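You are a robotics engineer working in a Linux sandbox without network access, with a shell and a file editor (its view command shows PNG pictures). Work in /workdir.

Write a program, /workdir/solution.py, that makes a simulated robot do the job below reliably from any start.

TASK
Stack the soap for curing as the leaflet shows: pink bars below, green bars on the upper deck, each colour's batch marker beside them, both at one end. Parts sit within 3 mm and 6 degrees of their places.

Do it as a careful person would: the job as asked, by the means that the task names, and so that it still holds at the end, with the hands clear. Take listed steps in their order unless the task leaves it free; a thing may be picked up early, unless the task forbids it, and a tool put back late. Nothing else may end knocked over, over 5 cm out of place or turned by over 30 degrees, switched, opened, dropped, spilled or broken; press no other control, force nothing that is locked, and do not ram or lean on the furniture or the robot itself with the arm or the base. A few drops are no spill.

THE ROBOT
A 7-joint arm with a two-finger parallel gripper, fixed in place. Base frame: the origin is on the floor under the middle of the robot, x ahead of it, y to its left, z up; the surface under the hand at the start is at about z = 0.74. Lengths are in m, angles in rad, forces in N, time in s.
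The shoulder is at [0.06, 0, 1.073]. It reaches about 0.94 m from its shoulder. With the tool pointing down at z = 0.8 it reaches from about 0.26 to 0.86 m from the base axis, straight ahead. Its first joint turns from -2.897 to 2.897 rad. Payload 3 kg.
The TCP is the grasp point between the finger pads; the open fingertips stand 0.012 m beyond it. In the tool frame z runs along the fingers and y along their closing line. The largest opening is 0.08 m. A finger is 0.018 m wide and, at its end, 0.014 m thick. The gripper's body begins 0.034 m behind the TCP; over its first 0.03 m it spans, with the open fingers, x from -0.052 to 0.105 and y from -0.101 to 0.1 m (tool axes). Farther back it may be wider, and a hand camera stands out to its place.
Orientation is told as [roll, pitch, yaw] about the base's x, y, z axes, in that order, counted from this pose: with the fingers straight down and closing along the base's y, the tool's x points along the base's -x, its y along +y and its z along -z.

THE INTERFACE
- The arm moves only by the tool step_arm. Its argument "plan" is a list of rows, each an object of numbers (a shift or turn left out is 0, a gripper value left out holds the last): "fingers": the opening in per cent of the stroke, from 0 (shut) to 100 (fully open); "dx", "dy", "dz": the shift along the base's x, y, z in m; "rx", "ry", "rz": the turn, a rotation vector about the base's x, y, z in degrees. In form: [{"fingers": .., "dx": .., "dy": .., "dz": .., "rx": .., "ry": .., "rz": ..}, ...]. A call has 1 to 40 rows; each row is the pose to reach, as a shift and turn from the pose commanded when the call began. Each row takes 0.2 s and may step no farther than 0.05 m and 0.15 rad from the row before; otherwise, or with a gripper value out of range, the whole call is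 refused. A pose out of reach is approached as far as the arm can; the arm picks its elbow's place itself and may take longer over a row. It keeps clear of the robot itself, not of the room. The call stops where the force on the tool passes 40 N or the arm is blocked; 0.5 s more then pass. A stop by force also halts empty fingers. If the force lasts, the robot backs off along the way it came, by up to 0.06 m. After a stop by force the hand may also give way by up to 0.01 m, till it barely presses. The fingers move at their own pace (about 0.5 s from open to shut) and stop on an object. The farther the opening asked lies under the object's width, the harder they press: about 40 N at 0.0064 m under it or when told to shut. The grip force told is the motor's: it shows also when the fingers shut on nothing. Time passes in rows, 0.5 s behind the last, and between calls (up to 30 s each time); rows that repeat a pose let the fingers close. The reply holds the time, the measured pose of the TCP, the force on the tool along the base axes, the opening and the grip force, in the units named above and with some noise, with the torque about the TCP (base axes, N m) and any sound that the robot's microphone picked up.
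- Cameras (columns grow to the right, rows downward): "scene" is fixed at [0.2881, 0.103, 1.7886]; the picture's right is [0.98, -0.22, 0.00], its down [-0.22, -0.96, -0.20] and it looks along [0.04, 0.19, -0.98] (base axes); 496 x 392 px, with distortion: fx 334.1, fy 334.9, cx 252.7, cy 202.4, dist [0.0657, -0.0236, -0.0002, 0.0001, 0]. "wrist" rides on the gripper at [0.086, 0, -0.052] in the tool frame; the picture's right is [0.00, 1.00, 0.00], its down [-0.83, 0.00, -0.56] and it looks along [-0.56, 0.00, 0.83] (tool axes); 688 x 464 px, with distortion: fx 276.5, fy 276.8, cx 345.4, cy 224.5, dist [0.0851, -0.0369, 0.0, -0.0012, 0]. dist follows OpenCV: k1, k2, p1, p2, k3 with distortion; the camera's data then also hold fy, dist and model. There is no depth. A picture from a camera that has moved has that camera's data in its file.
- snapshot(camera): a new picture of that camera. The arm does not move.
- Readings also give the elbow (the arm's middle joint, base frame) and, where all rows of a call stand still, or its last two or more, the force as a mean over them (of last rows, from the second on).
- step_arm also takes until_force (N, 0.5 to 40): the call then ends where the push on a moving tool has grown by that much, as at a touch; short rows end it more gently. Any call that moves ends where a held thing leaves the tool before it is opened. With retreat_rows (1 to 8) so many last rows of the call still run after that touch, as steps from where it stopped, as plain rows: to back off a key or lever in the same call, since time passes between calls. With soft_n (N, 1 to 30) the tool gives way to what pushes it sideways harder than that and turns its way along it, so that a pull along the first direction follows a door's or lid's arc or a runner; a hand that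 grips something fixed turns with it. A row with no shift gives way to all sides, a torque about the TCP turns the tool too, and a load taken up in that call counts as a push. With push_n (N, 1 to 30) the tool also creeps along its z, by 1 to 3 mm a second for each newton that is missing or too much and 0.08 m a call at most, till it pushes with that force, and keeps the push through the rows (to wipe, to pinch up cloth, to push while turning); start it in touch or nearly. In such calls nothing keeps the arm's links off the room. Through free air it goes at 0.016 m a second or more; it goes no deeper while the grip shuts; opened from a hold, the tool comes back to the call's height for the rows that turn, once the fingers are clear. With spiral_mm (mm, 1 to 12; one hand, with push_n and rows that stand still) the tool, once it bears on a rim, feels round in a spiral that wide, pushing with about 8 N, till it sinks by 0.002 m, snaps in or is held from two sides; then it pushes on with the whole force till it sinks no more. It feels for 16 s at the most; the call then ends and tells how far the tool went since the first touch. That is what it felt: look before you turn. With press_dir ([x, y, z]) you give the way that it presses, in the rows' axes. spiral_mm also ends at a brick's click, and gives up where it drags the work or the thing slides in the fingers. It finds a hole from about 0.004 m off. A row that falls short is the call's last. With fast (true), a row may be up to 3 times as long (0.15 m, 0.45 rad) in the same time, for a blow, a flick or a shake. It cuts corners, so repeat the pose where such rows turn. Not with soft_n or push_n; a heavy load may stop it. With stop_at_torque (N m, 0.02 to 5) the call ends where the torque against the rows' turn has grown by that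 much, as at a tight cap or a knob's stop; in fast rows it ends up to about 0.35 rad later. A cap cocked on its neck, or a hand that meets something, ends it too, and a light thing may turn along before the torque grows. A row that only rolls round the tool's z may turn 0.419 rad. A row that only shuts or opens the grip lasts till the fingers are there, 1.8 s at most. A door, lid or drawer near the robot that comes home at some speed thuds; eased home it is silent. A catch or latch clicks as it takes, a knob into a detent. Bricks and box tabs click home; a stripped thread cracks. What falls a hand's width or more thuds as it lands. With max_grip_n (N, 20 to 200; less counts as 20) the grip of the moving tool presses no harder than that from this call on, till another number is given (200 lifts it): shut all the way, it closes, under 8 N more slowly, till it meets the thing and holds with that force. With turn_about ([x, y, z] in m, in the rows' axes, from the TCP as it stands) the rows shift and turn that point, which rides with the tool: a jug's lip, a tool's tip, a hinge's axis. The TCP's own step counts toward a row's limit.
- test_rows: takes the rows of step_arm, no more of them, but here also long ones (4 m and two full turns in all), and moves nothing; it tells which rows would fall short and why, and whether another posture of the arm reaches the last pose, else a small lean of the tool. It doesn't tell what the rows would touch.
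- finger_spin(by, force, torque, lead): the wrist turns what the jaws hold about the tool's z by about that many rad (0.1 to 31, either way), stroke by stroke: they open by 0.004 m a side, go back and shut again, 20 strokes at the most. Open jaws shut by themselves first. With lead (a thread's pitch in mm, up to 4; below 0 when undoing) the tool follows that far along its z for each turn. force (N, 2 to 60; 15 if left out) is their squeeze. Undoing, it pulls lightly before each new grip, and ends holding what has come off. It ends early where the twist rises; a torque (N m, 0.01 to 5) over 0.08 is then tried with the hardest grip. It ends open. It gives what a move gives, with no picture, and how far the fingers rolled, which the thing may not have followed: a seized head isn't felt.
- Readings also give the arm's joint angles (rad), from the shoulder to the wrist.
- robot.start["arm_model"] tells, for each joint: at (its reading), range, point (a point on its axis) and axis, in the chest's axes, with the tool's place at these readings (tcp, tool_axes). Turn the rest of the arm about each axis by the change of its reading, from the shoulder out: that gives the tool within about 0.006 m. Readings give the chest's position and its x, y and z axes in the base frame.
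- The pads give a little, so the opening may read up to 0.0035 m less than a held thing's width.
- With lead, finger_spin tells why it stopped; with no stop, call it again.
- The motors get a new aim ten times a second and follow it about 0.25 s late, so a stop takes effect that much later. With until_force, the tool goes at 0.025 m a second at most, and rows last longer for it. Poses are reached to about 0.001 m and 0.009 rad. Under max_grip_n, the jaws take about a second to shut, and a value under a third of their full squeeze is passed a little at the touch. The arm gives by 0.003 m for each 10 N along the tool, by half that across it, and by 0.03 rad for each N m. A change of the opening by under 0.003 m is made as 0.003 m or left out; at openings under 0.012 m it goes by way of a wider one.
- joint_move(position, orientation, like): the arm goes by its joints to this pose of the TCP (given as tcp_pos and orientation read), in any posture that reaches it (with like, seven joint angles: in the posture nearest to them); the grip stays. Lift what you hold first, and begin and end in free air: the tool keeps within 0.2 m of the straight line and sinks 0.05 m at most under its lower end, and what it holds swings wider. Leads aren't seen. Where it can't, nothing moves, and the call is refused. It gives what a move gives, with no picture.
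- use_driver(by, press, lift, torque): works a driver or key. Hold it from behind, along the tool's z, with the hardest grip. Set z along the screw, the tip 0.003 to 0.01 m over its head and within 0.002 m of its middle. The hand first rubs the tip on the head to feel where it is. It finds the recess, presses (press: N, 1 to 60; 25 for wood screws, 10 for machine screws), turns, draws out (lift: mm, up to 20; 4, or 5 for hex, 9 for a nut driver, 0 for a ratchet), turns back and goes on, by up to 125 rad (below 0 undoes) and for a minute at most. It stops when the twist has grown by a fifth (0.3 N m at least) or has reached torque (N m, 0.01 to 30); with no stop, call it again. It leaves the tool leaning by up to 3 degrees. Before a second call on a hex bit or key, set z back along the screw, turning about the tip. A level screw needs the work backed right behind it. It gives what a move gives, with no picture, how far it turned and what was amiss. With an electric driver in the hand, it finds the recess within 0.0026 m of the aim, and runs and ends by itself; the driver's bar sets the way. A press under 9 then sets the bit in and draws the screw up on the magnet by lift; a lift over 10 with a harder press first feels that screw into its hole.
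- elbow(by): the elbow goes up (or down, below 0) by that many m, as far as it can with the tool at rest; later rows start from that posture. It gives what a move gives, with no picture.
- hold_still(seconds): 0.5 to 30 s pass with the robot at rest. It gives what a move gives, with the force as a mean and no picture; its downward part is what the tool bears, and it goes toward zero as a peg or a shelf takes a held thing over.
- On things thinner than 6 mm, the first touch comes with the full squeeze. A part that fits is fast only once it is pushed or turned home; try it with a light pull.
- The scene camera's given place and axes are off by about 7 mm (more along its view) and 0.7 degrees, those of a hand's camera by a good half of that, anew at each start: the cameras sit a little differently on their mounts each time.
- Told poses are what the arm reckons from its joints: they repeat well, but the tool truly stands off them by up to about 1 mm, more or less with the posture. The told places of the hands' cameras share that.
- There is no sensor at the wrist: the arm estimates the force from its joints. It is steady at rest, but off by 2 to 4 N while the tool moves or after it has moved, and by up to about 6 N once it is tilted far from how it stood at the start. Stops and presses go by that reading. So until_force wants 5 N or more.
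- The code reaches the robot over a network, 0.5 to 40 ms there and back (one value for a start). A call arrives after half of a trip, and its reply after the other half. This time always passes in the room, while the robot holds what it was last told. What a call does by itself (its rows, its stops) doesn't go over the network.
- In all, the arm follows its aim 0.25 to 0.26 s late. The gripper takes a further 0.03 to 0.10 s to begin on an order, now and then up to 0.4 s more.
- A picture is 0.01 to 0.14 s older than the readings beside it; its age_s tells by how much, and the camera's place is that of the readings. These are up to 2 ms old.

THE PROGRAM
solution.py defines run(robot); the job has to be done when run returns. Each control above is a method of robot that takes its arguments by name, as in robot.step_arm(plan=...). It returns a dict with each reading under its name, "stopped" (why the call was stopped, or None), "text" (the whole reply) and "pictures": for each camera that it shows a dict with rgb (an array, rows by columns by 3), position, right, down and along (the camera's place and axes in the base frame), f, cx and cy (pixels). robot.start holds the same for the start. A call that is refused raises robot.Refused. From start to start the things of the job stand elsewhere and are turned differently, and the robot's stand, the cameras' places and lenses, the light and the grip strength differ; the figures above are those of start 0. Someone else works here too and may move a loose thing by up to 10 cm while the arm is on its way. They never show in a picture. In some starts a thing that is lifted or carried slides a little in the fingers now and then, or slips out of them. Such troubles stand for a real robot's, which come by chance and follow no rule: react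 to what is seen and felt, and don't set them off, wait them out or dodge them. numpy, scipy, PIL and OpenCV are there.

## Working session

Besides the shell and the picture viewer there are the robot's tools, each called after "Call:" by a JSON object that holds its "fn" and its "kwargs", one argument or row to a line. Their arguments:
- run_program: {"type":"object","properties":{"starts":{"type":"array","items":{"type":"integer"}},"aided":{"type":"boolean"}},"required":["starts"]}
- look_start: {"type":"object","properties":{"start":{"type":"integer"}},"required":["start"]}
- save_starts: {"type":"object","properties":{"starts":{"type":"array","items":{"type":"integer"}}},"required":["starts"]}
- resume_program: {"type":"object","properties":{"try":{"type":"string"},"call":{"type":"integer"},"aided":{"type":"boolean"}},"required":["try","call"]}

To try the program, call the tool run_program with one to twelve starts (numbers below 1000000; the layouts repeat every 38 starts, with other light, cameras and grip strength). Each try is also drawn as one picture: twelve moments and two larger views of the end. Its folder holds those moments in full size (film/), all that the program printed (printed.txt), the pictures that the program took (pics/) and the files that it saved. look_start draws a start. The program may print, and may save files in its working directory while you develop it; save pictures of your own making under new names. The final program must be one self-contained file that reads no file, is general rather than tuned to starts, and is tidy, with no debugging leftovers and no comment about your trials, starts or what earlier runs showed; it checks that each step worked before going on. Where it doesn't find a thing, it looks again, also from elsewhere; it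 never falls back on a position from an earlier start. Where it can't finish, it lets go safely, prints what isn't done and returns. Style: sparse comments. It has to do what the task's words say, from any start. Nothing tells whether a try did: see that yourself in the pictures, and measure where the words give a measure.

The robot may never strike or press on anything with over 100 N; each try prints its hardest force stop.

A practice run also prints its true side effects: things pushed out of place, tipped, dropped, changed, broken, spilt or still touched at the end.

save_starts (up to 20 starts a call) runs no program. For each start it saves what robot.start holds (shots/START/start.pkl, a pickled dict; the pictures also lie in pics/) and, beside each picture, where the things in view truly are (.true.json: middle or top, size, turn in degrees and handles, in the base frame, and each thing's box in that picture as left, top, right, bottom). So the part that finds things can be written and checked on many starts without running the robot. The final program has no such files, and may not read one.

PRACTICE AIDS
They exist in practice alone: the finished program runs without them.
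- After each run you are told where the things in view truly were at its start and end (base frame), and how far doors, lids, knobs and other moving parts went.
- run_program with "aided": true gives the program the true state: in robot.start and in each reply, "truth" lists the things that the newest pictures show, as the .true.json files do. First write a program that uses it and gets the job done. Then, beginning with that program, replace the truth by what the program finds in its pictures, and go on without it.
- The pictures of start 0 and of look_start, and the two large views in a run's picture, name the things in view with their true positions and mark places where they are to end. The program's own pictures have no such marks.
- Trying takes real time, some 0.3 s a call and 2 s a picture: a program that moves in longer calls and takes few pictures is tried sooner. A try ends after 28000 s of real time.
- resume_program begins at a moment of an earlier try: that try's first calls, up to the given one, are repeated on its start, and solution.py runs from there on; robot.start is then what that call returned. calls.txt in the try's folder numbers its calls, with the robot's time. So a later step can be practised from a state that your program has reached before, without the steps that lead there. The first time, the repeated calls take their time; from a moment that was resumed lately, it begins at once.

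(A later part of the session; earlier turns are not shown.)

View /workdir/runs/041_start389/film.png

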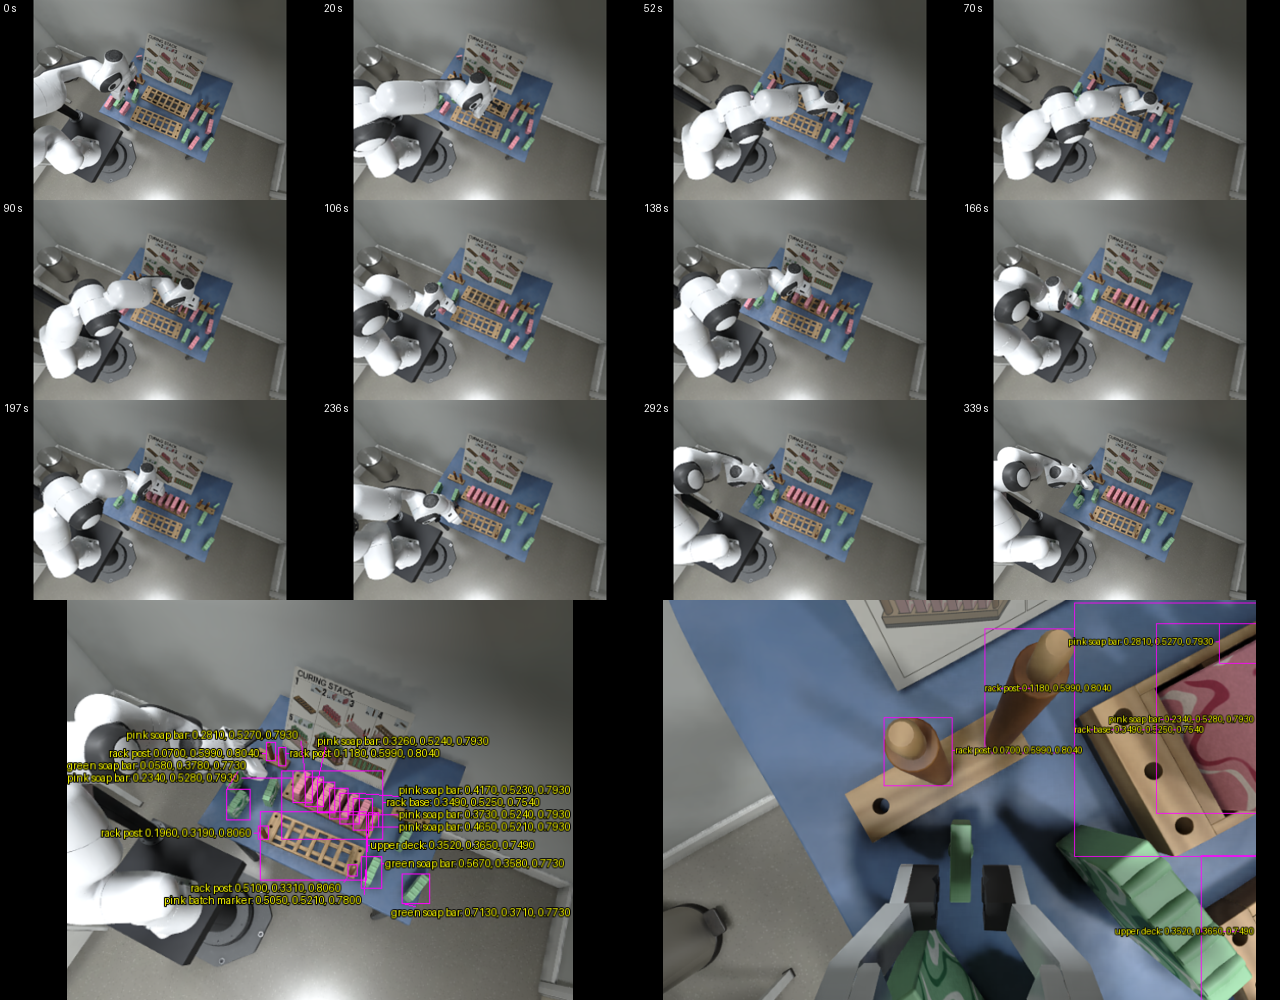

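```bash
cd /workdir; wc -l src/*; cat src/c_arm.py
```

```text
   454 src/a_base.py
   235 src/b_detect.py
    99 src/b_find.py
   188 src/b_fit.py
   181 src/c_arm.py
   417 src/d_plan.py
    80 src/dev.py
   195 src/e_order.py
   475 src/f_job.py
    26 src/t_drop.py
    13 src/t_near.py
    15 src/t_reach.py
    25 src/t_survey.py
  2403 total


# ---------------------------------------------------------------- the arm

FOLDED = 0.517  # the slack at which the elbow can bend no farther
OUT_OF_REACH = "out of reach"


def read_pose(reply):
    T = shift(*reply["tcp_pos"])
    T[:3, :3] = Rotation.from_euler("xyz", reply["orientation"]).as_matrix()
    return T @ DOWN


class Kinematics:
    def __init__(self, start):
        model = start["arm_model"]
        chest = np.array(start["chest position"])
        self.at, self.range = np.array(model["at"]), np.array(model["range"])
        self.points = np.array(model["point"]) + chest
        self.axes = np.array(model["axis"]) / norm(model["axis"])[:, None]
        self.shoulder = self.points[0]
        self.tool = read_pose(start)
        wrist = apply(inv(self.tool), self.points[5])
        self.wrist_back, self.wrist_aside = -wrist[2], norm(wrist[:2])
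        self.length = norm(self.points[3] - self.shoulder) + norm(self.points[5] - self.points[3])

    def slack(self, tools):
        """By how much the arm would be short of straight at each tool pose."""
        to = tools[..., :3, 3] - self.wrist_back * tools[..., :3, 2] - self.shoulder
        along = (to * tools[..., :3, 2]).sum(-1)
        return self.length - np.hypot(along, np.sqrt((to ** 2).sum(-1) - along ** 2) - self.wrist_aside)

    def forward(self, q):
        R, t, points, axes = np.eye(3), np.zeros(3), [], []
        for point, axis, angle in zip(self.points, self.axes, q - self.at):
            points.append(R @ point + t)
            axes.append(R @ axis)
            R = R @ cv2.Rodrigues(axis * angle)[0]
            t = points[-1] - R @ point
        T = shift(*t)
        T[:3, :3] = R
        return T @ self.tool, np.array(points), np.array(axes)

    def righting(self, joints):
        """Tool poses that turn a flipped wrist back: up with the wrist stiff, round a cone, and down to face the table."""
        way, bend = [np.array(joints)], np.copysign(0.4, joints[5])
        for _ in range(20):
            T, points, axes = self.forward(way[-1])
            J, change = np.cross(axes, T[:3, 3] - points).T, np.eye(7)[5] * 0.12 * (bend - way[-1][5])
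            change[[0, 1, 3]] = np.linalg.solve(J[:, [0, 1, 3]], (0, 0, 0.025) - J @ change)
            way.append(way[-1] + change)
            if T[2, 3] > 1.08:
                break
        roll = np.clip(joints[4] + joints[6], *(self.range[6] + (0.3, -0.3)))
        for wrist in ((joints[4], bend, joints[6]), (0, bend, roll), (0, 1, roll)):
            goal = np.r_[way[-1][:4], wrist]
            way += list(np.linspace(way[-1], goal, 2 + int(abs(goal - way[-1]).sum() / 0.14))[1:])
        return [self.forward(q)[0] for q in way]

    def split(self, T):
        """The tool's yaw, unwrapped to suit the last joint's range, and its lean in the yawed frame."""
        R = T @ DOWN
        w = Rotation.from_matrix(R[:3, :3]).as_quat()
        yaw = 2 * np.arctan2(w[2], w[3])
        middle = self.bearing(T) - self.range[6].mean()
        return middle + wrap(yaw - middle), rotvec(turn(z=-yaw) @ R)

    def bearing(self, T):
        return np.arctan2(T[1, 3] - self.shoulder[1], T[0, 3] - self.shoulder[0])

    def solve(self, T):
        """Joint places and axes of an elbow-up posture for a tool pose, or None where it is out of comfortable reach."""
        bearing = self.bearing(T)
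        q = np.array([bearing, 0.3, 0, 1.9, 0, 0.9, bearing - self.split(T)[0]])
        if not 0.001 < self.slack(T) < FOLDED or abs(q[6] - self.range[6].mean()) > 3.05:
            return None
        low = np.maximum(self.range[:, 0] + 0.12, (-9, -9, -1.0, 0.55, -2.2, -9, -9))
        high = np.minimum(self.range[:, 1] - (0.12, 0.12, 0.12, -0.2, 0.12, 0.2, 0.12), (9, 9, 1.0, 9, 2.2, 9, 9))
        ease = np.array([1, 1, 0.1, 1, 1, 1, 1])
        for _ in range(30):
            now, points, axes = self.forward(q)
            error = np.r_[T[:3, 3] - now[:3, 3], 0.3 * cv2.Rodrigues(T[:3, :3] @ now[:3, :3].T)[0][:, 0]]
            if norm(error) < 7e-4:
                return points, axes
            J, weights = np.c_[np.cross(axes, now[:3, 3] - points), 0.3 * axes].T, ease
            for _ in range(2):
                move = weights * J.T.dot(np.linalg.solve(J * weights @ J.T + 1e-4 * np.eye(6), error))
                weights = ease * ~((q <= low) & (move < 0) | (q >= high) & (move > 0))
            q = np.clip(q + move / max(1, abs(move).max() / 0.5), low, high)
        return None

    def blend(self, A, B, shares):
        """The tool's turns at shares of the way from A to B, going round the way that the last joint allows."""
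        (yaw_a, lean_a), (yaw_b, lean_b) = self.split(A), self.split(B)
        return [turn(z=yaw_a + k * (yaw_b - yaw_a)) @ turn(*(lean_a + k * (lean_b - lean_a))) @ DOWN for k in shares]

    def sweep(self, A, B):
        (yaw_a, lean_a), (yaw_b, lean_b) = self.split(A), self.split(B)
        return np.hypot(yaw_b - yaw_a, norm(lean_b - lean_a))

    def between(self, A, B, stride=0.045, angle=0.13, least=1):
        """Poses from A (left out) to B."""
        way = B[:3, 3] - A[:3, 3]
        n = max(least, int(np.ceil(max(norm(way) / stride, self.sweep(A, B) / angle))))
        shares = np.arange(1, n + 1) / n
        return [shift(*(A[:3, 3] + k * way)) @ R for k, R in zip(shares, self.blend(A, B, shares))]


class Arm:
    def __init__(self, robot):
        self.robot = robot
        self.kinematics = Kinematics(robot.start)
        self.reply = robot.start
        self.aim = self.T

    @property
    def T(self):
        return read_pose(self.reply)

    @property
    def width(self):
        return self.reply["width"]

    @property
    def wound(self):
        return abs(self.reply["joint angles"][2]) > 1.3

    @property
    def flipped(self):
        """Whether the wrist has turned over and run against a limit."""
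        q = np.array(self.reply["joint angles"])
        return abs(q[4]) > 1.6 and abs(q[4:, None] - self.kinematics.range[4:]).min() < 0.04

    def follow(self, poses, opening=None, **options):
        """Runs through the poses, one to a row. Returns why the arm stopped early, or None."""
        for k in range(0, len(poses), 20):
            part, rows = poses[k:k + 20], []
            for T in part:
                values = np.r_[T[:3, 3] - self.aim[:3, 3], rotvec(T @ inv(self.aim)) / DEG]
                rows.append(dict(zip(("dx", "dy", "dz", "rx", "ry", "rz"), map(float, values))))
                if opening is not None:
                    rows[-1]["fingers"] = float(np.clip(opening / 0.0008, 0, 100))
            try:
                self.reply = self.robot.step_arm(plan=rows, **options)
            except self.robot.Refused as refusal:
                return str(refusal)
            # The commanded pose isn't told: it is tracked from the rows and, in free air, pulled toward the readings.
            error = inv(part[-1]) @ self.T
            distance, angle = apart(part[-1], self.T)
            if self.reply["stopped"] or distance > 0.008 or angle > 0.05:
                self.aim = self.T
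                return self.reply["stopped"] or OUT_OF_REACH
            pull = 0 if options else 1 if distance > 0.002 or angle > 0.02 else 0.25
            self.aim = part[-1] @ step(pull * np.r_[error[:3, 3], rotvec(error)])
            if "leant on" in self.reply["text"]:
                return "the arm leant on something"
        return None

    def lift_elbow(self):
        posture = self.kinematics.solve(self.T)
        if posture and norm(posture[0][3] - self.reply["elbow"]) > 0.03:
            with suppress(self.robot.Refused):
                self.reply = self.robot.elbow(by=0.2)

    def take_posture(self, joints):
        position, orientation = self.reply["tcp_pos"], self.reply["orientation"]
        with suppress(self.robot.Refused):
            self.reply = self.robot.joint_move(position=position, orientation=orientation, like=joints.tolist())
        self.aim = self.T

    def move(self, *goals, stride=0.045, rest=0, **options):
        poses = [self.aim]
        for goal in goals:
            poses += self.kinematics.between(poses[-1], goal, stride)
        return self.follow(poses[1:] + poses[-1:] * rest, **options)

    def grip(self, opening):
        aim = self.aim
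        self.follow([aim], opening)
        self.aim = aim
```

```bash
cd /workdir; cat src/f_job.py
```

```text
# ---------------------------------------------------------------- the job

PARTS = ([("bar", "pink"), ("bar", "green")] * 6 + [("marker", "pink"), ("marker", "green")]
         + [("post", "brown")] * 4 + [("holder", "wood")] * 2 + [("base", "wood"), ("deck", "wood")])
# A spot to look at (from the middle of the base's foot), the way to face in degrees, and the camera's height over it.
TABLE_VIEWS = [((-0.17, -0.13, 0), 90, 0.34), ((-0.31, -0.06, 0), 70, 0.34), ((-0.30, 0.11, 0), 90, 0.34),
               ((-0.02, -0.06, 0), 15, 0.27), ((0.02, -0.08, 0), 175, 0.27),
               ((0.30, 0.11, 0), 90, 0.34), ((0.31, -0.06, 0), 110, 0.34), ((0.17, -0.13, 0), 90, 0.34)]
STACK_VIEWS = [((0.08, -0.02, 0.14), 90, 0.22), ((-0.08, -0.02, 0.14), 90, 0.22)]
SEATED = 0.003
# A bar sits in its slot, or rides with one end on a rail.
SEATS = [(0, 0.008 * s, 0.004 * abs(s), 0.09 * s, 0, 0) for s in (0, -1, 1)]
# Where a thing is tried next when it misses its hole.
PROBES = 0.0025 * np.array([(0, 0), (0, 0), (1, 0), (-1, 0), (0, 1), (0, -1), (2, 0), (-2, 0)])


class Job:
    def __init__(self, robot):
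        self.robot, self.arm = robot, Arm(robot)
        self.kinematics = self.arm.kinematics
        picture = robot.start["pictures"]["wrist"]
        self.cast, self.fix = colour_cast(picture), np.eye(4)
        self.start_view = View(picture, self.cast, tool=self.arm.T, opening=self.arm.width)
        self.mount = inv(self.arm.T) @ self.start_view.told
        self.things, self.planner = [], None
        self.held = self.grasp = self.gripped = self.in_hand = None
        self.begun, self.moves = False, 0
        self.setbacks, self.alarms, self.redone = Counter(), Counter(), Counter()

    # -- looking

    def look(self):
        if self.held:
            self.held.T = self.arm.T @ self.in_hand
        picture = self.robot.snapshot(camera="wrist")["pictures"]["wrist"]
        return View(picture, self.cast, self.fix, self.arm.T, self.arm.width)

    def others(self, *things):
        return [t for t in self.things if t not in things]

    def uncovered(self):
        return [t for t in self.others(self.held) if t.kind != "leaflet" and not self.planner.covered(t)]

    def viewpoint(self, spot, yaw, height, pitch):
        """The tool pose at which the hand camera has a spot in the middle of its picture."""
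        R = turn(z=yaw) @ turn(y=pitch) @ DOWN
        camera = R @ self.mount
        return shift(*(spot + camera[:3, 2] * height / camera[2, 2] - camera[:3, 3])) @ R

    def find_table(self):
        """Finds the racks, the leaflet and the table from high above."""
        picture = self.robot.start["pictures"]["scene"]
        scene = View(picture, colour_cast(picture))
        centre = table_centre([scene, self.start_view])
        self.arm.move(at_height(self.arm.T, max(1.13, self.arm.T[2, 3])))
        for swing in (0, 0.25, -0.25, 0.6, -0.6):
            ahead = self.arm.T[:3, 3] if centre is None else centre
            yaw = self.kinematics.bearing(shift(*ahead)) + swing
            away = turn(z=yaw)[:3, 0]
            far = np.clip(norm((ahead - self.kinematics.shoulder)[:2]), 0.5, 0.7)
            spot = np.append((self.kinematics.shoulder + far * away)[:2], TABLE)
            self.arm.move(self.viewpoint(spot, yaw, 0.5, 12 * DEG), rest=1)
            view = self.look()
            racks = find_racks(view, spot, away)
            leaflet = racks and find_leaflet([view, scene], racks[0])
            if leaflet:
                self.things = [*racks, leaflet]
                self.planner = Planner(self.things, Table([view, scene], leaflet), self.kinematics)
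                return view
        raise Failure("the rack and the leaflet aren't in sight")

    def visit(self, spot, yaw, height, pitches):
        """A picture of a spot from about this side and height, in a list that is empty if the hand can't go there."""
        self.keep_posture()
        space = self.planner.space(self.things, self.held)
        for rise, pitch in itertools.product((0, 0.06, 0.12), pitches):
            T = self.viewpoint(spot, yaw, height + rise, pitch * DEG)
            if space.reaches(T) and space.gaps(T, hand_boxes(0.08)).min() > 0.02 and (rows := self.route(T, 0.08)):
                self.follow(rows, 0.08, OUT_OF_REACH)
                view = self.look()
                if self.held:
                    view.hide(self.held)
                return [view]
        return []

    def tour(self, stations, swing=0):
        """Pictures from the stations, turned round their spots by `swing` degrees."""
        base = self.planner.base.T @ shift(z=-BASE_HEIGHT)
        # A lost thing may lie on top of the others.
        lowest = max(t.cloud[:, 2].max() for t in self.things if t.kind != "leaflet") + 0.16 - TABLE
        views = []
        for spot, yaw, height in stations:
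            facing = heading(base) + (yaw + swing) * DEG
            views += self.visit(apply(base, spot), facing, max(height, lowest - spot[2]), (12, 0, -12, -24))
        return views

    def circle(self, thing):
        """Pictures of a thing from close by, from all sides."""
        middle = self.kinematics.bearing(thing.T)
        yaws = sorted(middle + wrap(heading(thing.T) + a * DEG - middle) for a in (0, 90, 180, 270))
        return [view for yaw in yaws for view in self.visit(thing.centre, yaw, 0.19, (0, -12, 12, -24, 24))]

    def examine(self, thing, views):
        close = self.circle(thing)
        self.things.remove(thing)
        views, others = close + views * (len(close) < 3), self.others(self.held)
        for found in search(views, [thing.sort], others, self.planner.table, (2,)):
            if found.kind == "bar":
                found.T = right_way_up(found, views, others)
            log("examined", found, n=len(close), at=1000 * found.centre, z=found.T[2, :3])
            found.strayed = self.begun
            self.things.append(found)
            self.planner.claim(found)

    def find_anew(self, thing):
        self.examine(thing, [])
        if self.lost():
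            raise Setback(f"the {thing} has gone astray")

    def first_survey(self):
        views, racks = [self.find_table()], self.things[:2]
        for swing in (0, 25, -25):
            views += self.tour(TABLE_VIEWS, swing)
            fix = calibrate(views, racks)
            if fix is not None:
                self.fix = fix
                leaflet = self.things[2]
                leaflet.T = (find_leaflet(views, racks[0]) or leaflet).T
                self.planner.table = Table(views, leaflet)
                return self.take_stock(views) or self.survey()
        raise Failure("the holes of the rack can't be made out")

    def survey(self):
        for swing in (0, 25, -25):
            if self.take_stock(self.tour(TABLE_VIEWS + STACK_VIEWS * self.planner.deck.done, swing)):
                return
        raise Failure("can't find the " + ", ".join(label(*sort) for sort in self.lost()))

    def lost(self):
        return list((Counter(PARTS) - Counter(t.sort for t in self.things)).elements())

    def measure(self, thing, views):
        """A copy of a standing or lying thing, fitted to the pictures, and its support by them."""
        found, others = thing.at(thing.T), self.others(thing, self.held)
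        if thing.kind == "bar" and thing.done:
            return found, refit(found, views, others, ON_TABLE, SEATS, thing.T)
        return found, fit(found, views, others, ON_TABLE)

    def take_stock(self, views):
        """Brings the known things up to date and searches for the rest. Returns whether all are known."""
        for thing in self.uncovered():
            trial, support = self.measure(thing, views)
            fill, seen = filling(trial, views, self.others(thing, self.held))
            log("stock", thing, sup=support, fill=fill, seen=seen, moved=apart(trial.T, thing.T))
            distance, angle = apart(trial.T, thing.T)
            settled = thing.place or any(t.place and t.place.support is thing for t in self.things)
            unmoved = settled or support > 0.35 and fill > 0.7 and distance < 0.002 and angle < 2 * DEG
            displaced = support > 0.5 and (distance > 0.005 or angle > 6 * DEG and thing.kind != "post")
            if seen > 0.6 and (fill < 0.4 or not unmoved and not sure(thing, support)):
                self.things.remove(thing)
            elif displaced or not settled and thing is not self.planner.base:
                thing.T, thing.place = trial.T, None
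                self.settle(thing)
        doubtful = []
        for thing, plain in search(views, self.lost(), self.others(self.held), self.planner.table).items():
            if thing.kind in ("base", "deck"):
                self.find_again(thing)
            else:
                self.things.append(thing)
                doubtful += [thing] * (not plain or self.begun)
        for thing in doubtful:
            self.examine(thing, views)
        return not self.lost()

    def find_again(self, found):
        rack = getattr(self.planner, found.kind)
        turned = found.T @ turn(z=np.pi)
        rack.T, rack.place = min(found.T, turned, key=lambda T: apart(T, rack.T)[1]), None
        self.things.insert(0, rack)
        self.settle(rack)

    def check(self, view, spot):
        """Makes sure that the things round a spot are where they are thought to be, and no others."""
        if self.alarms[self.moves] >= 2:
            return
        for thing in self.uncovered():
            if norm(thing.centre - spot) < 0.15 + thing.shape.radius:
                others = self.others(thing)
                fill, seen = filling(thing, [view], others)
                if seen > 0.4 and fill < 0.25 and fit(thing.at(thing.T), [view], others, SNUG, (0.002, 0.001)) < 0.4:
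                    self.alarms[self.moves] += 1
                    raise Setback(f"the {thing} isn't where it was")
        if stray_area(view, self.things, spot) > 2.5e-4:
            self.alarms[self.moves] += 1
            raise Setback("something new is in the way")

    def locate(self, thing, view, margin):
        """Measures a thing's pose anew and takes it over if it fits better by the margin; what stands on it moves along."""
        same, moved, others = thing.at(thing.T), thing.at(thing.T), self.others(thing)
        kept = fit(same, [view], others, SNUG, (0.002, 0.001))
        best = refit(moved, [view], others, ON_TABLE, NUDGES)
        log("locate", thing, kept=kept, best=best, moved=apart(moved.T, thing.T))
        if max(kept, best) < (0.42 if thing.kind in ("marker", "post") else 0.3) - 0.05 * self.setbacks[self.moves]:
            raise Setback(f"the {thing} isn't where it was")
        if best > kept + margin:
            thing.T = moved.T
            self.settle(thing)

    def settle(self, support):
        for thing in self.things:
            if thing.place and thing.place.support is support:
                thing.T = support.T @ thing.pose
                self.settle(thing)

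    def watch_load(self):
        view, thing = self.look(), self.held
        thing.T, plain = find_slide(thing.at(view.tool @ self.gripped), view)
        self.in_hand, thing.awry = inv(view.tool) @ thing.T, not plain
        return view

    # -- moving

    def route(self, T, opening, low=False):
        space = self.planner.space(self.things, self.held)
        if not self.held:
            return space.route(self.arm.aim, T, max(opening, self.arm.width))
        carry = self.arm.aim, T, self.arm.width, (self.held.shape, self.in_hand)
        return low and space.low_route(*carry) or space.route(*carry)

    def follow(self, rows, opening=None, harmless=None):
        stopped = self.arm.follow(rows, None if self.held else opening)
        self.mind_load()
        if stopped not in (None, harmless):
            raise Setback(f"the arm stopped: {stopped}")

    def mind_load(self):
        if self.held and (self.arm.width < 0.006 or "left the tool" in (self.arm.reply["stopped"] or "")):
            thing, self.held = self.held, None
            self.things.remove(thing)
            raise Setback(f"the {thing} slipped out")

    def keep_posture(self):
        """Keeps the elbow up. A wrist or an upper arm that has wound round is unwound high over the table."""
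        if self.arm.flipped:
            log("right", None, q=self.arm.reply["joint angles"])
            self.follow(self.kinematics.righting(self.arm.reply["joint angles"]), harmless=OUT_OF_REACH)
            log("righted", None, q=self.arm.reply["joint angles"])
        self.arm.lift_elbow()
        if self.arm.wound and not self.held:
            joints = np.array([self.kinematics.bearing(self.planner.table.T), -0.25, 0, 2.1, 0, 1.29, 0])
            rows = self.route(self.kinematics.forward(joints)[0], 0.08)
            log("unwind", None, rows=len(rows or ()), q=self.arm.reply["joint angles"])
            if rows and not self.arm.follow(rows):
                self.arm.take_posture(joints)
                log("unwound", None, q=self.arm.reply["joint angles"])

    def travel(self, T, opening=None):
        for low in (True, False):
            self.keep_posture()
            rows = self.route(T, opening, low)
            log("travel", self.held, rows=len(rows or ()), top=1000 * max(P[2, 3] for P in rows or [T]))
            stopped = rows and self.arm.follow(rows, None if self.held else opening)
            self.mind_load()
            if not (stopped and self.arm.flipped):
                break
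        distance, angle = apart(self.arm.T, T)
        if stopped or distance > 0.006 or angle > 0.04:
            self.planner.barred.append(T)
            raise Setback(f"the arm doesn't get there: {stopped or 'no free way'}")
        self.arm.lift_elbow()

    def rise(self, height):
        self.follow(self.kinematics.between(self.arm.aim, backed(self.arm.aim, height), 0.015), harmless=OUT_OF_REACH)

    def pick(self, move):
        thing, grasp = move.thing, move.grasp
        planned = thing.T @ grasp.before
        opening = self.planner.space(self.things, thing).rate(planned, grasp.span, thing)[1]
        hover = np.clip(thing.cloud[:, 2].max() + 0.045 - planned[2, 3], max(0.05, TABLE + 0.095 - planned[2, 3]), 0.08)
        self.travel(backed(planned, hover), opening)
        view = self.look()
        self.check(view, thing.centre)
        self.locate(thing, view, -0.05)
        T = thing.T @ grasp.before
        if apart(T, planned)[0] > 0.003 and not self.planner.space(self.things, thing).allows(move):
            raise Setback(f"the {thing} has shifted")
        if self.arm.move(backed(T, hover - 0.005), T, rest=1, until_force=10):
            self.planner.barred.append(T)
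            self.rise(0.06)
            raise Setback(f"the hand met something on its way down to the {thing}")
        self.arm.grip(0)
        off = inv(self.arm.T) @ T
        log("grip", thing, width=1000 * self.arm.width, off=1000 * off[:3, 3], r=rotvec(off) / DEG, lean=np.arccos(-T[2, 2]) / DEG, at=1000 * grasp.after[:3, 3])
        if abs(self.arm.width - grasp.width) > 0.004:
            self.arm.grip(opening)
            self.rise(0.06)
            raise Setback(f"the grip on the {thing} failed")
        self.held, self.grasp, thing.place = thing, grasp, None
        self.gripped = self.in_hand = shift(off[0, 3], 0, off[2, 3]) @ inv(grasp.after)
        self.rise(0.025)

    def push(self, move):
        thing = move.thing
        self.travel(backed(thing.T @ move.tool, 0.06), 0)
        view = self.look()
        self.check(view, thing.centre)
        T = thing.T @ move.tool
        if self.arm.move(backed(T, 0.04), T, rest=1, until_force=7):
            self.planner.barred.append(T)
            self.rise(0.06)
            raise Setback(f"the hand met something on its way down to the {thing}")
        if thing.flat:
            rows = [T] * 6 + self.kinematics.between(T, shift(*move.way) @ T, 0.014)
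            self.arm.follow(rows, push_n=8, press_dir=[0, 0, -1])
            self.arm.aim = self.arm.T
        else:
            self.arm.move(shift(*move.way) @ T, until_force=10)
            self.arm.move(shift(*(-RUN_UP * move.way / norm(move.way))) @ self.arm.aim)
        before, thing.T = thing.T, shift(*(self.arm.T - T)[:2, 3]) @ thing.T
        log("pushed", thing, way=1000 * move.way, at=1000 * thing.centre)
        self.rise(0.06)
        self.find_anew(thing)
        if self.things[-1].distance(thing.at(before).cloud).max() < 0.004:
            self.planner.barred.append(T)
            raise Setback(f"the {thing} doesn't give way")
        self.moves += 1

    def lower(self, move, offset):
        """Lowers the held thing till it touches, giving way sideways in a hole. Returns how far it is from its seat."""
        depth = move.place.depth
        T = shift(*apply(turn(z=heading(self.arm.aim)), (*offset, 0))) @ move.goal @ inv(self.in_hand)
        above, lowest = shift(z=depth + 0.005) @ T, min(T[2, 3], (move.goal @ self.grasp.after)[2, 3]) - 0.004
        if move.thing.awry:
            above, lowest = at_height(T, max(above[2, 3], self.arm.aim[2, 3])), lowest - 0.004
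        self.follow(self.kinematics.between(self.arm.aim, above, 0.01) + [above])
        off = inv(T) @ self.arm.T
        # A touch at speed would swivel a marker in the fingers.
        short, stride = np.inf, 0.0015 if move.thing.kind == "marker" else 0.0025 if move.thing.awry else 0.045
        for force in (8, 12, 12):
            touched = self.arm.move(at_height(T, lowest), stride=stride, until_force=force)
            self.mind_load()
            before, short = short, self.arm.T[2, 3] - T[2, 3]
            log("down", move.thing, off=1000 * off[:3, 3], r=rotvec(off) / DEG, touched=bool(touched), short=1000 * short, f=self.arm.reply["force"])
            if not 0.002 < short < min(depth - 0.001, before - 0.0006):
                break
            T = shift(*np.clip(2e-4 * np.array(self.arm.reply["force"][:2]), -0.002, 0.002)) @ at_height(self.arm.T, T[2, 3])
        if abs(short) > 0.002 and depth:
            self.watch_load()
        return (self.arm.T @ self.in_hand)[2, 3] - move.goal[2, 3]

    def put(self, move):
        thing, place, planned = move.thing, move.place, self.in_hand
        self.travel(shift(z=place.depth + 0.032) @ move.goal @ inv(planned))
        view = None if thing.awry else self.watch_load()
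        if not thing.awry:
            self.check(view, place.point)
            if place.depth and thing.kind != "deck":
                self.locate(place.support, view, 0.08)
        space = self.planner.space(self.things, thing)
        for count, offset in enumerate(PROBES, 1):
            opening = space.room(move.goal @ inv(self.in_hand), self.grasp.width, thing.at(move.goal), 0.001)[1]
            turned = apart(planned, self.in_hand)[1] > 12 * DEG
            if opening is None or turned or thing.awry and place.depth and thing.kind == "bar":
                raise Misfit(f"the {thing} has turned in the fingers")
            short = self.lower(move, offset)
            if short < SEATED or not place.depth:
                break
            self.rise(0.006)
            if thing.awry and count > 1 or count == len(PROBES):
                self.rise(0.02)
                thing.awry |= self.setbacks[self.moves] > 0
                raise (Misfit if thing.awry else Setback)(f"the {thing} doesn't go in")
        self.arm.grip(opening)
        thing.T, thing.place, thing.pose, self.held = move.goal, place, move.pose, None
        self.moves += 1
        self.rise(0.05)
        if not place.depth and thing.kind != "deck" and (thing.awry or abs(short) > SEATED or thing.kind != "bar"):
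            return self.find_anew(thing)
        thing.awry = False
        self.inspect(thing)

    def inspect(self, thing):
        """Looks at a thing that was just put down; if it is off its place, it will be taken up again."""
        views, pegged = [self.look()], thing.kind in ("marker", "post")
        found, support = self.measure(thing, views)
        if support < (0.63 if pegged else 0.5 if thing.kind == "bar" else 0.3):
            found, support = self.measure(thing, self.circle(thing) or views)
        distance, angle = apart(found.T, thing.T)
        log("put", thing, sup=support, d=1000 * (inv(thing.T) @ found.T)[:3, 3], r=rotvec(inv(thing.T) @ found.T) / DEG)
        if support < (0.45 if pegged else 0.3) or distance > 0.007:
            self.things.remove(thing)
            raise Setback(f"the {thing} doesn't stand as it should")
        crooked = distance > 0.0027 and thing.kind == "bar" or angle > 3.5 * DEG and thing.kind == "marker"
        redo = crooked and self.redone[thing] < 2
        if not thing.done or redo and self.planner.direct(self.others(thing), found, [thing.place]):
            self.redone[thing] += thing.done
            thing.T, thing.place = found.T, None

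    def holding(self):
        return self.held and self.grasp._replace(after=inv(self.in_hand))

    def put_aside(self):
        self.put(self.planner.aside(self.held, self.holding()))

    def recover(self):
        self.rise(max(0.01, TABLE + 0.13 - self.arm.T[2, 3]))
        if self.held and (self.setbacks[self.moves] > 1 or self.held.awry or self.held is self.planner.deck):
            self.held.awry |= self.setbacks[self.moves] > 3
            self.put_aside()
        self.survey()

    def let_go(self):
        """Puts down what the hand holds, on a spare place or else right below."""
        try:
            if self.held:
                self.put_aside()
        except (Failure, Setback):
            if self.held:
                self.arm.move(at_height(self.arm.aim, TABLE + 0.013), until_force=8)
                self.arm.grip(self.arm.width + 0.006)
                self.arm.move(shift(z=0.08) @ self.arm.aim)

    def next_move(self):
        try:
            return self.planner.next_move(self.held, self.holding())
        except Failure:
            if not self.planner.barred:
                raise
            self.planner.barred.clear()
            return self.next_move()

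    def work(self):
        unsure = False
        while self.moves < 70 and self.setbacks[self.moves] < 7:
            try:
                if not self.begun:
                    self.first_survey()
                elif unsure:
                    self.recover()
                self.begun, unsure = True, False
                if not any(self.planner.missing()):
                    for view in self.tour(STACK_VIEWS):
                        self.check(view, self.planner.deck.centre)
                    return
                move = self.next_move()
                if isinstance(move, Push):
                    self.push(move)
                    continue
                log("MOVE", move.thing, cost=move.cost, to=move.place.wants or getattr(move.place.support, "kind", "table"))
                if not self.held:
                    self.pick(move)
                self.put(move)
            except Setback as setback:
                print(f"Setback: {setback}.")
                self.setbacks[self.moves] += 1
                unsure = unsure or not isinstance(setback, Misfit) or self.setbacks[self.moves] > 3
        raise Failure("there were too many setbacks")

    def undone(self):
        if self.planner is None:
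            return "the whole stack"
        counts = Counter(label(*place.wants) for places in self.planner.missing() for place in places)
        return ", ".join(f"{count} x {part}" for part, count in counts.items()) or "the last check"


def run(robot):
    job = Job(robot)
    try:
        job.work()
        print("The stack is complete.")
    except Exception as error:
        job.let_go()
        print(f"Stopped: {error}. Not done: {job.undone()}.")
```

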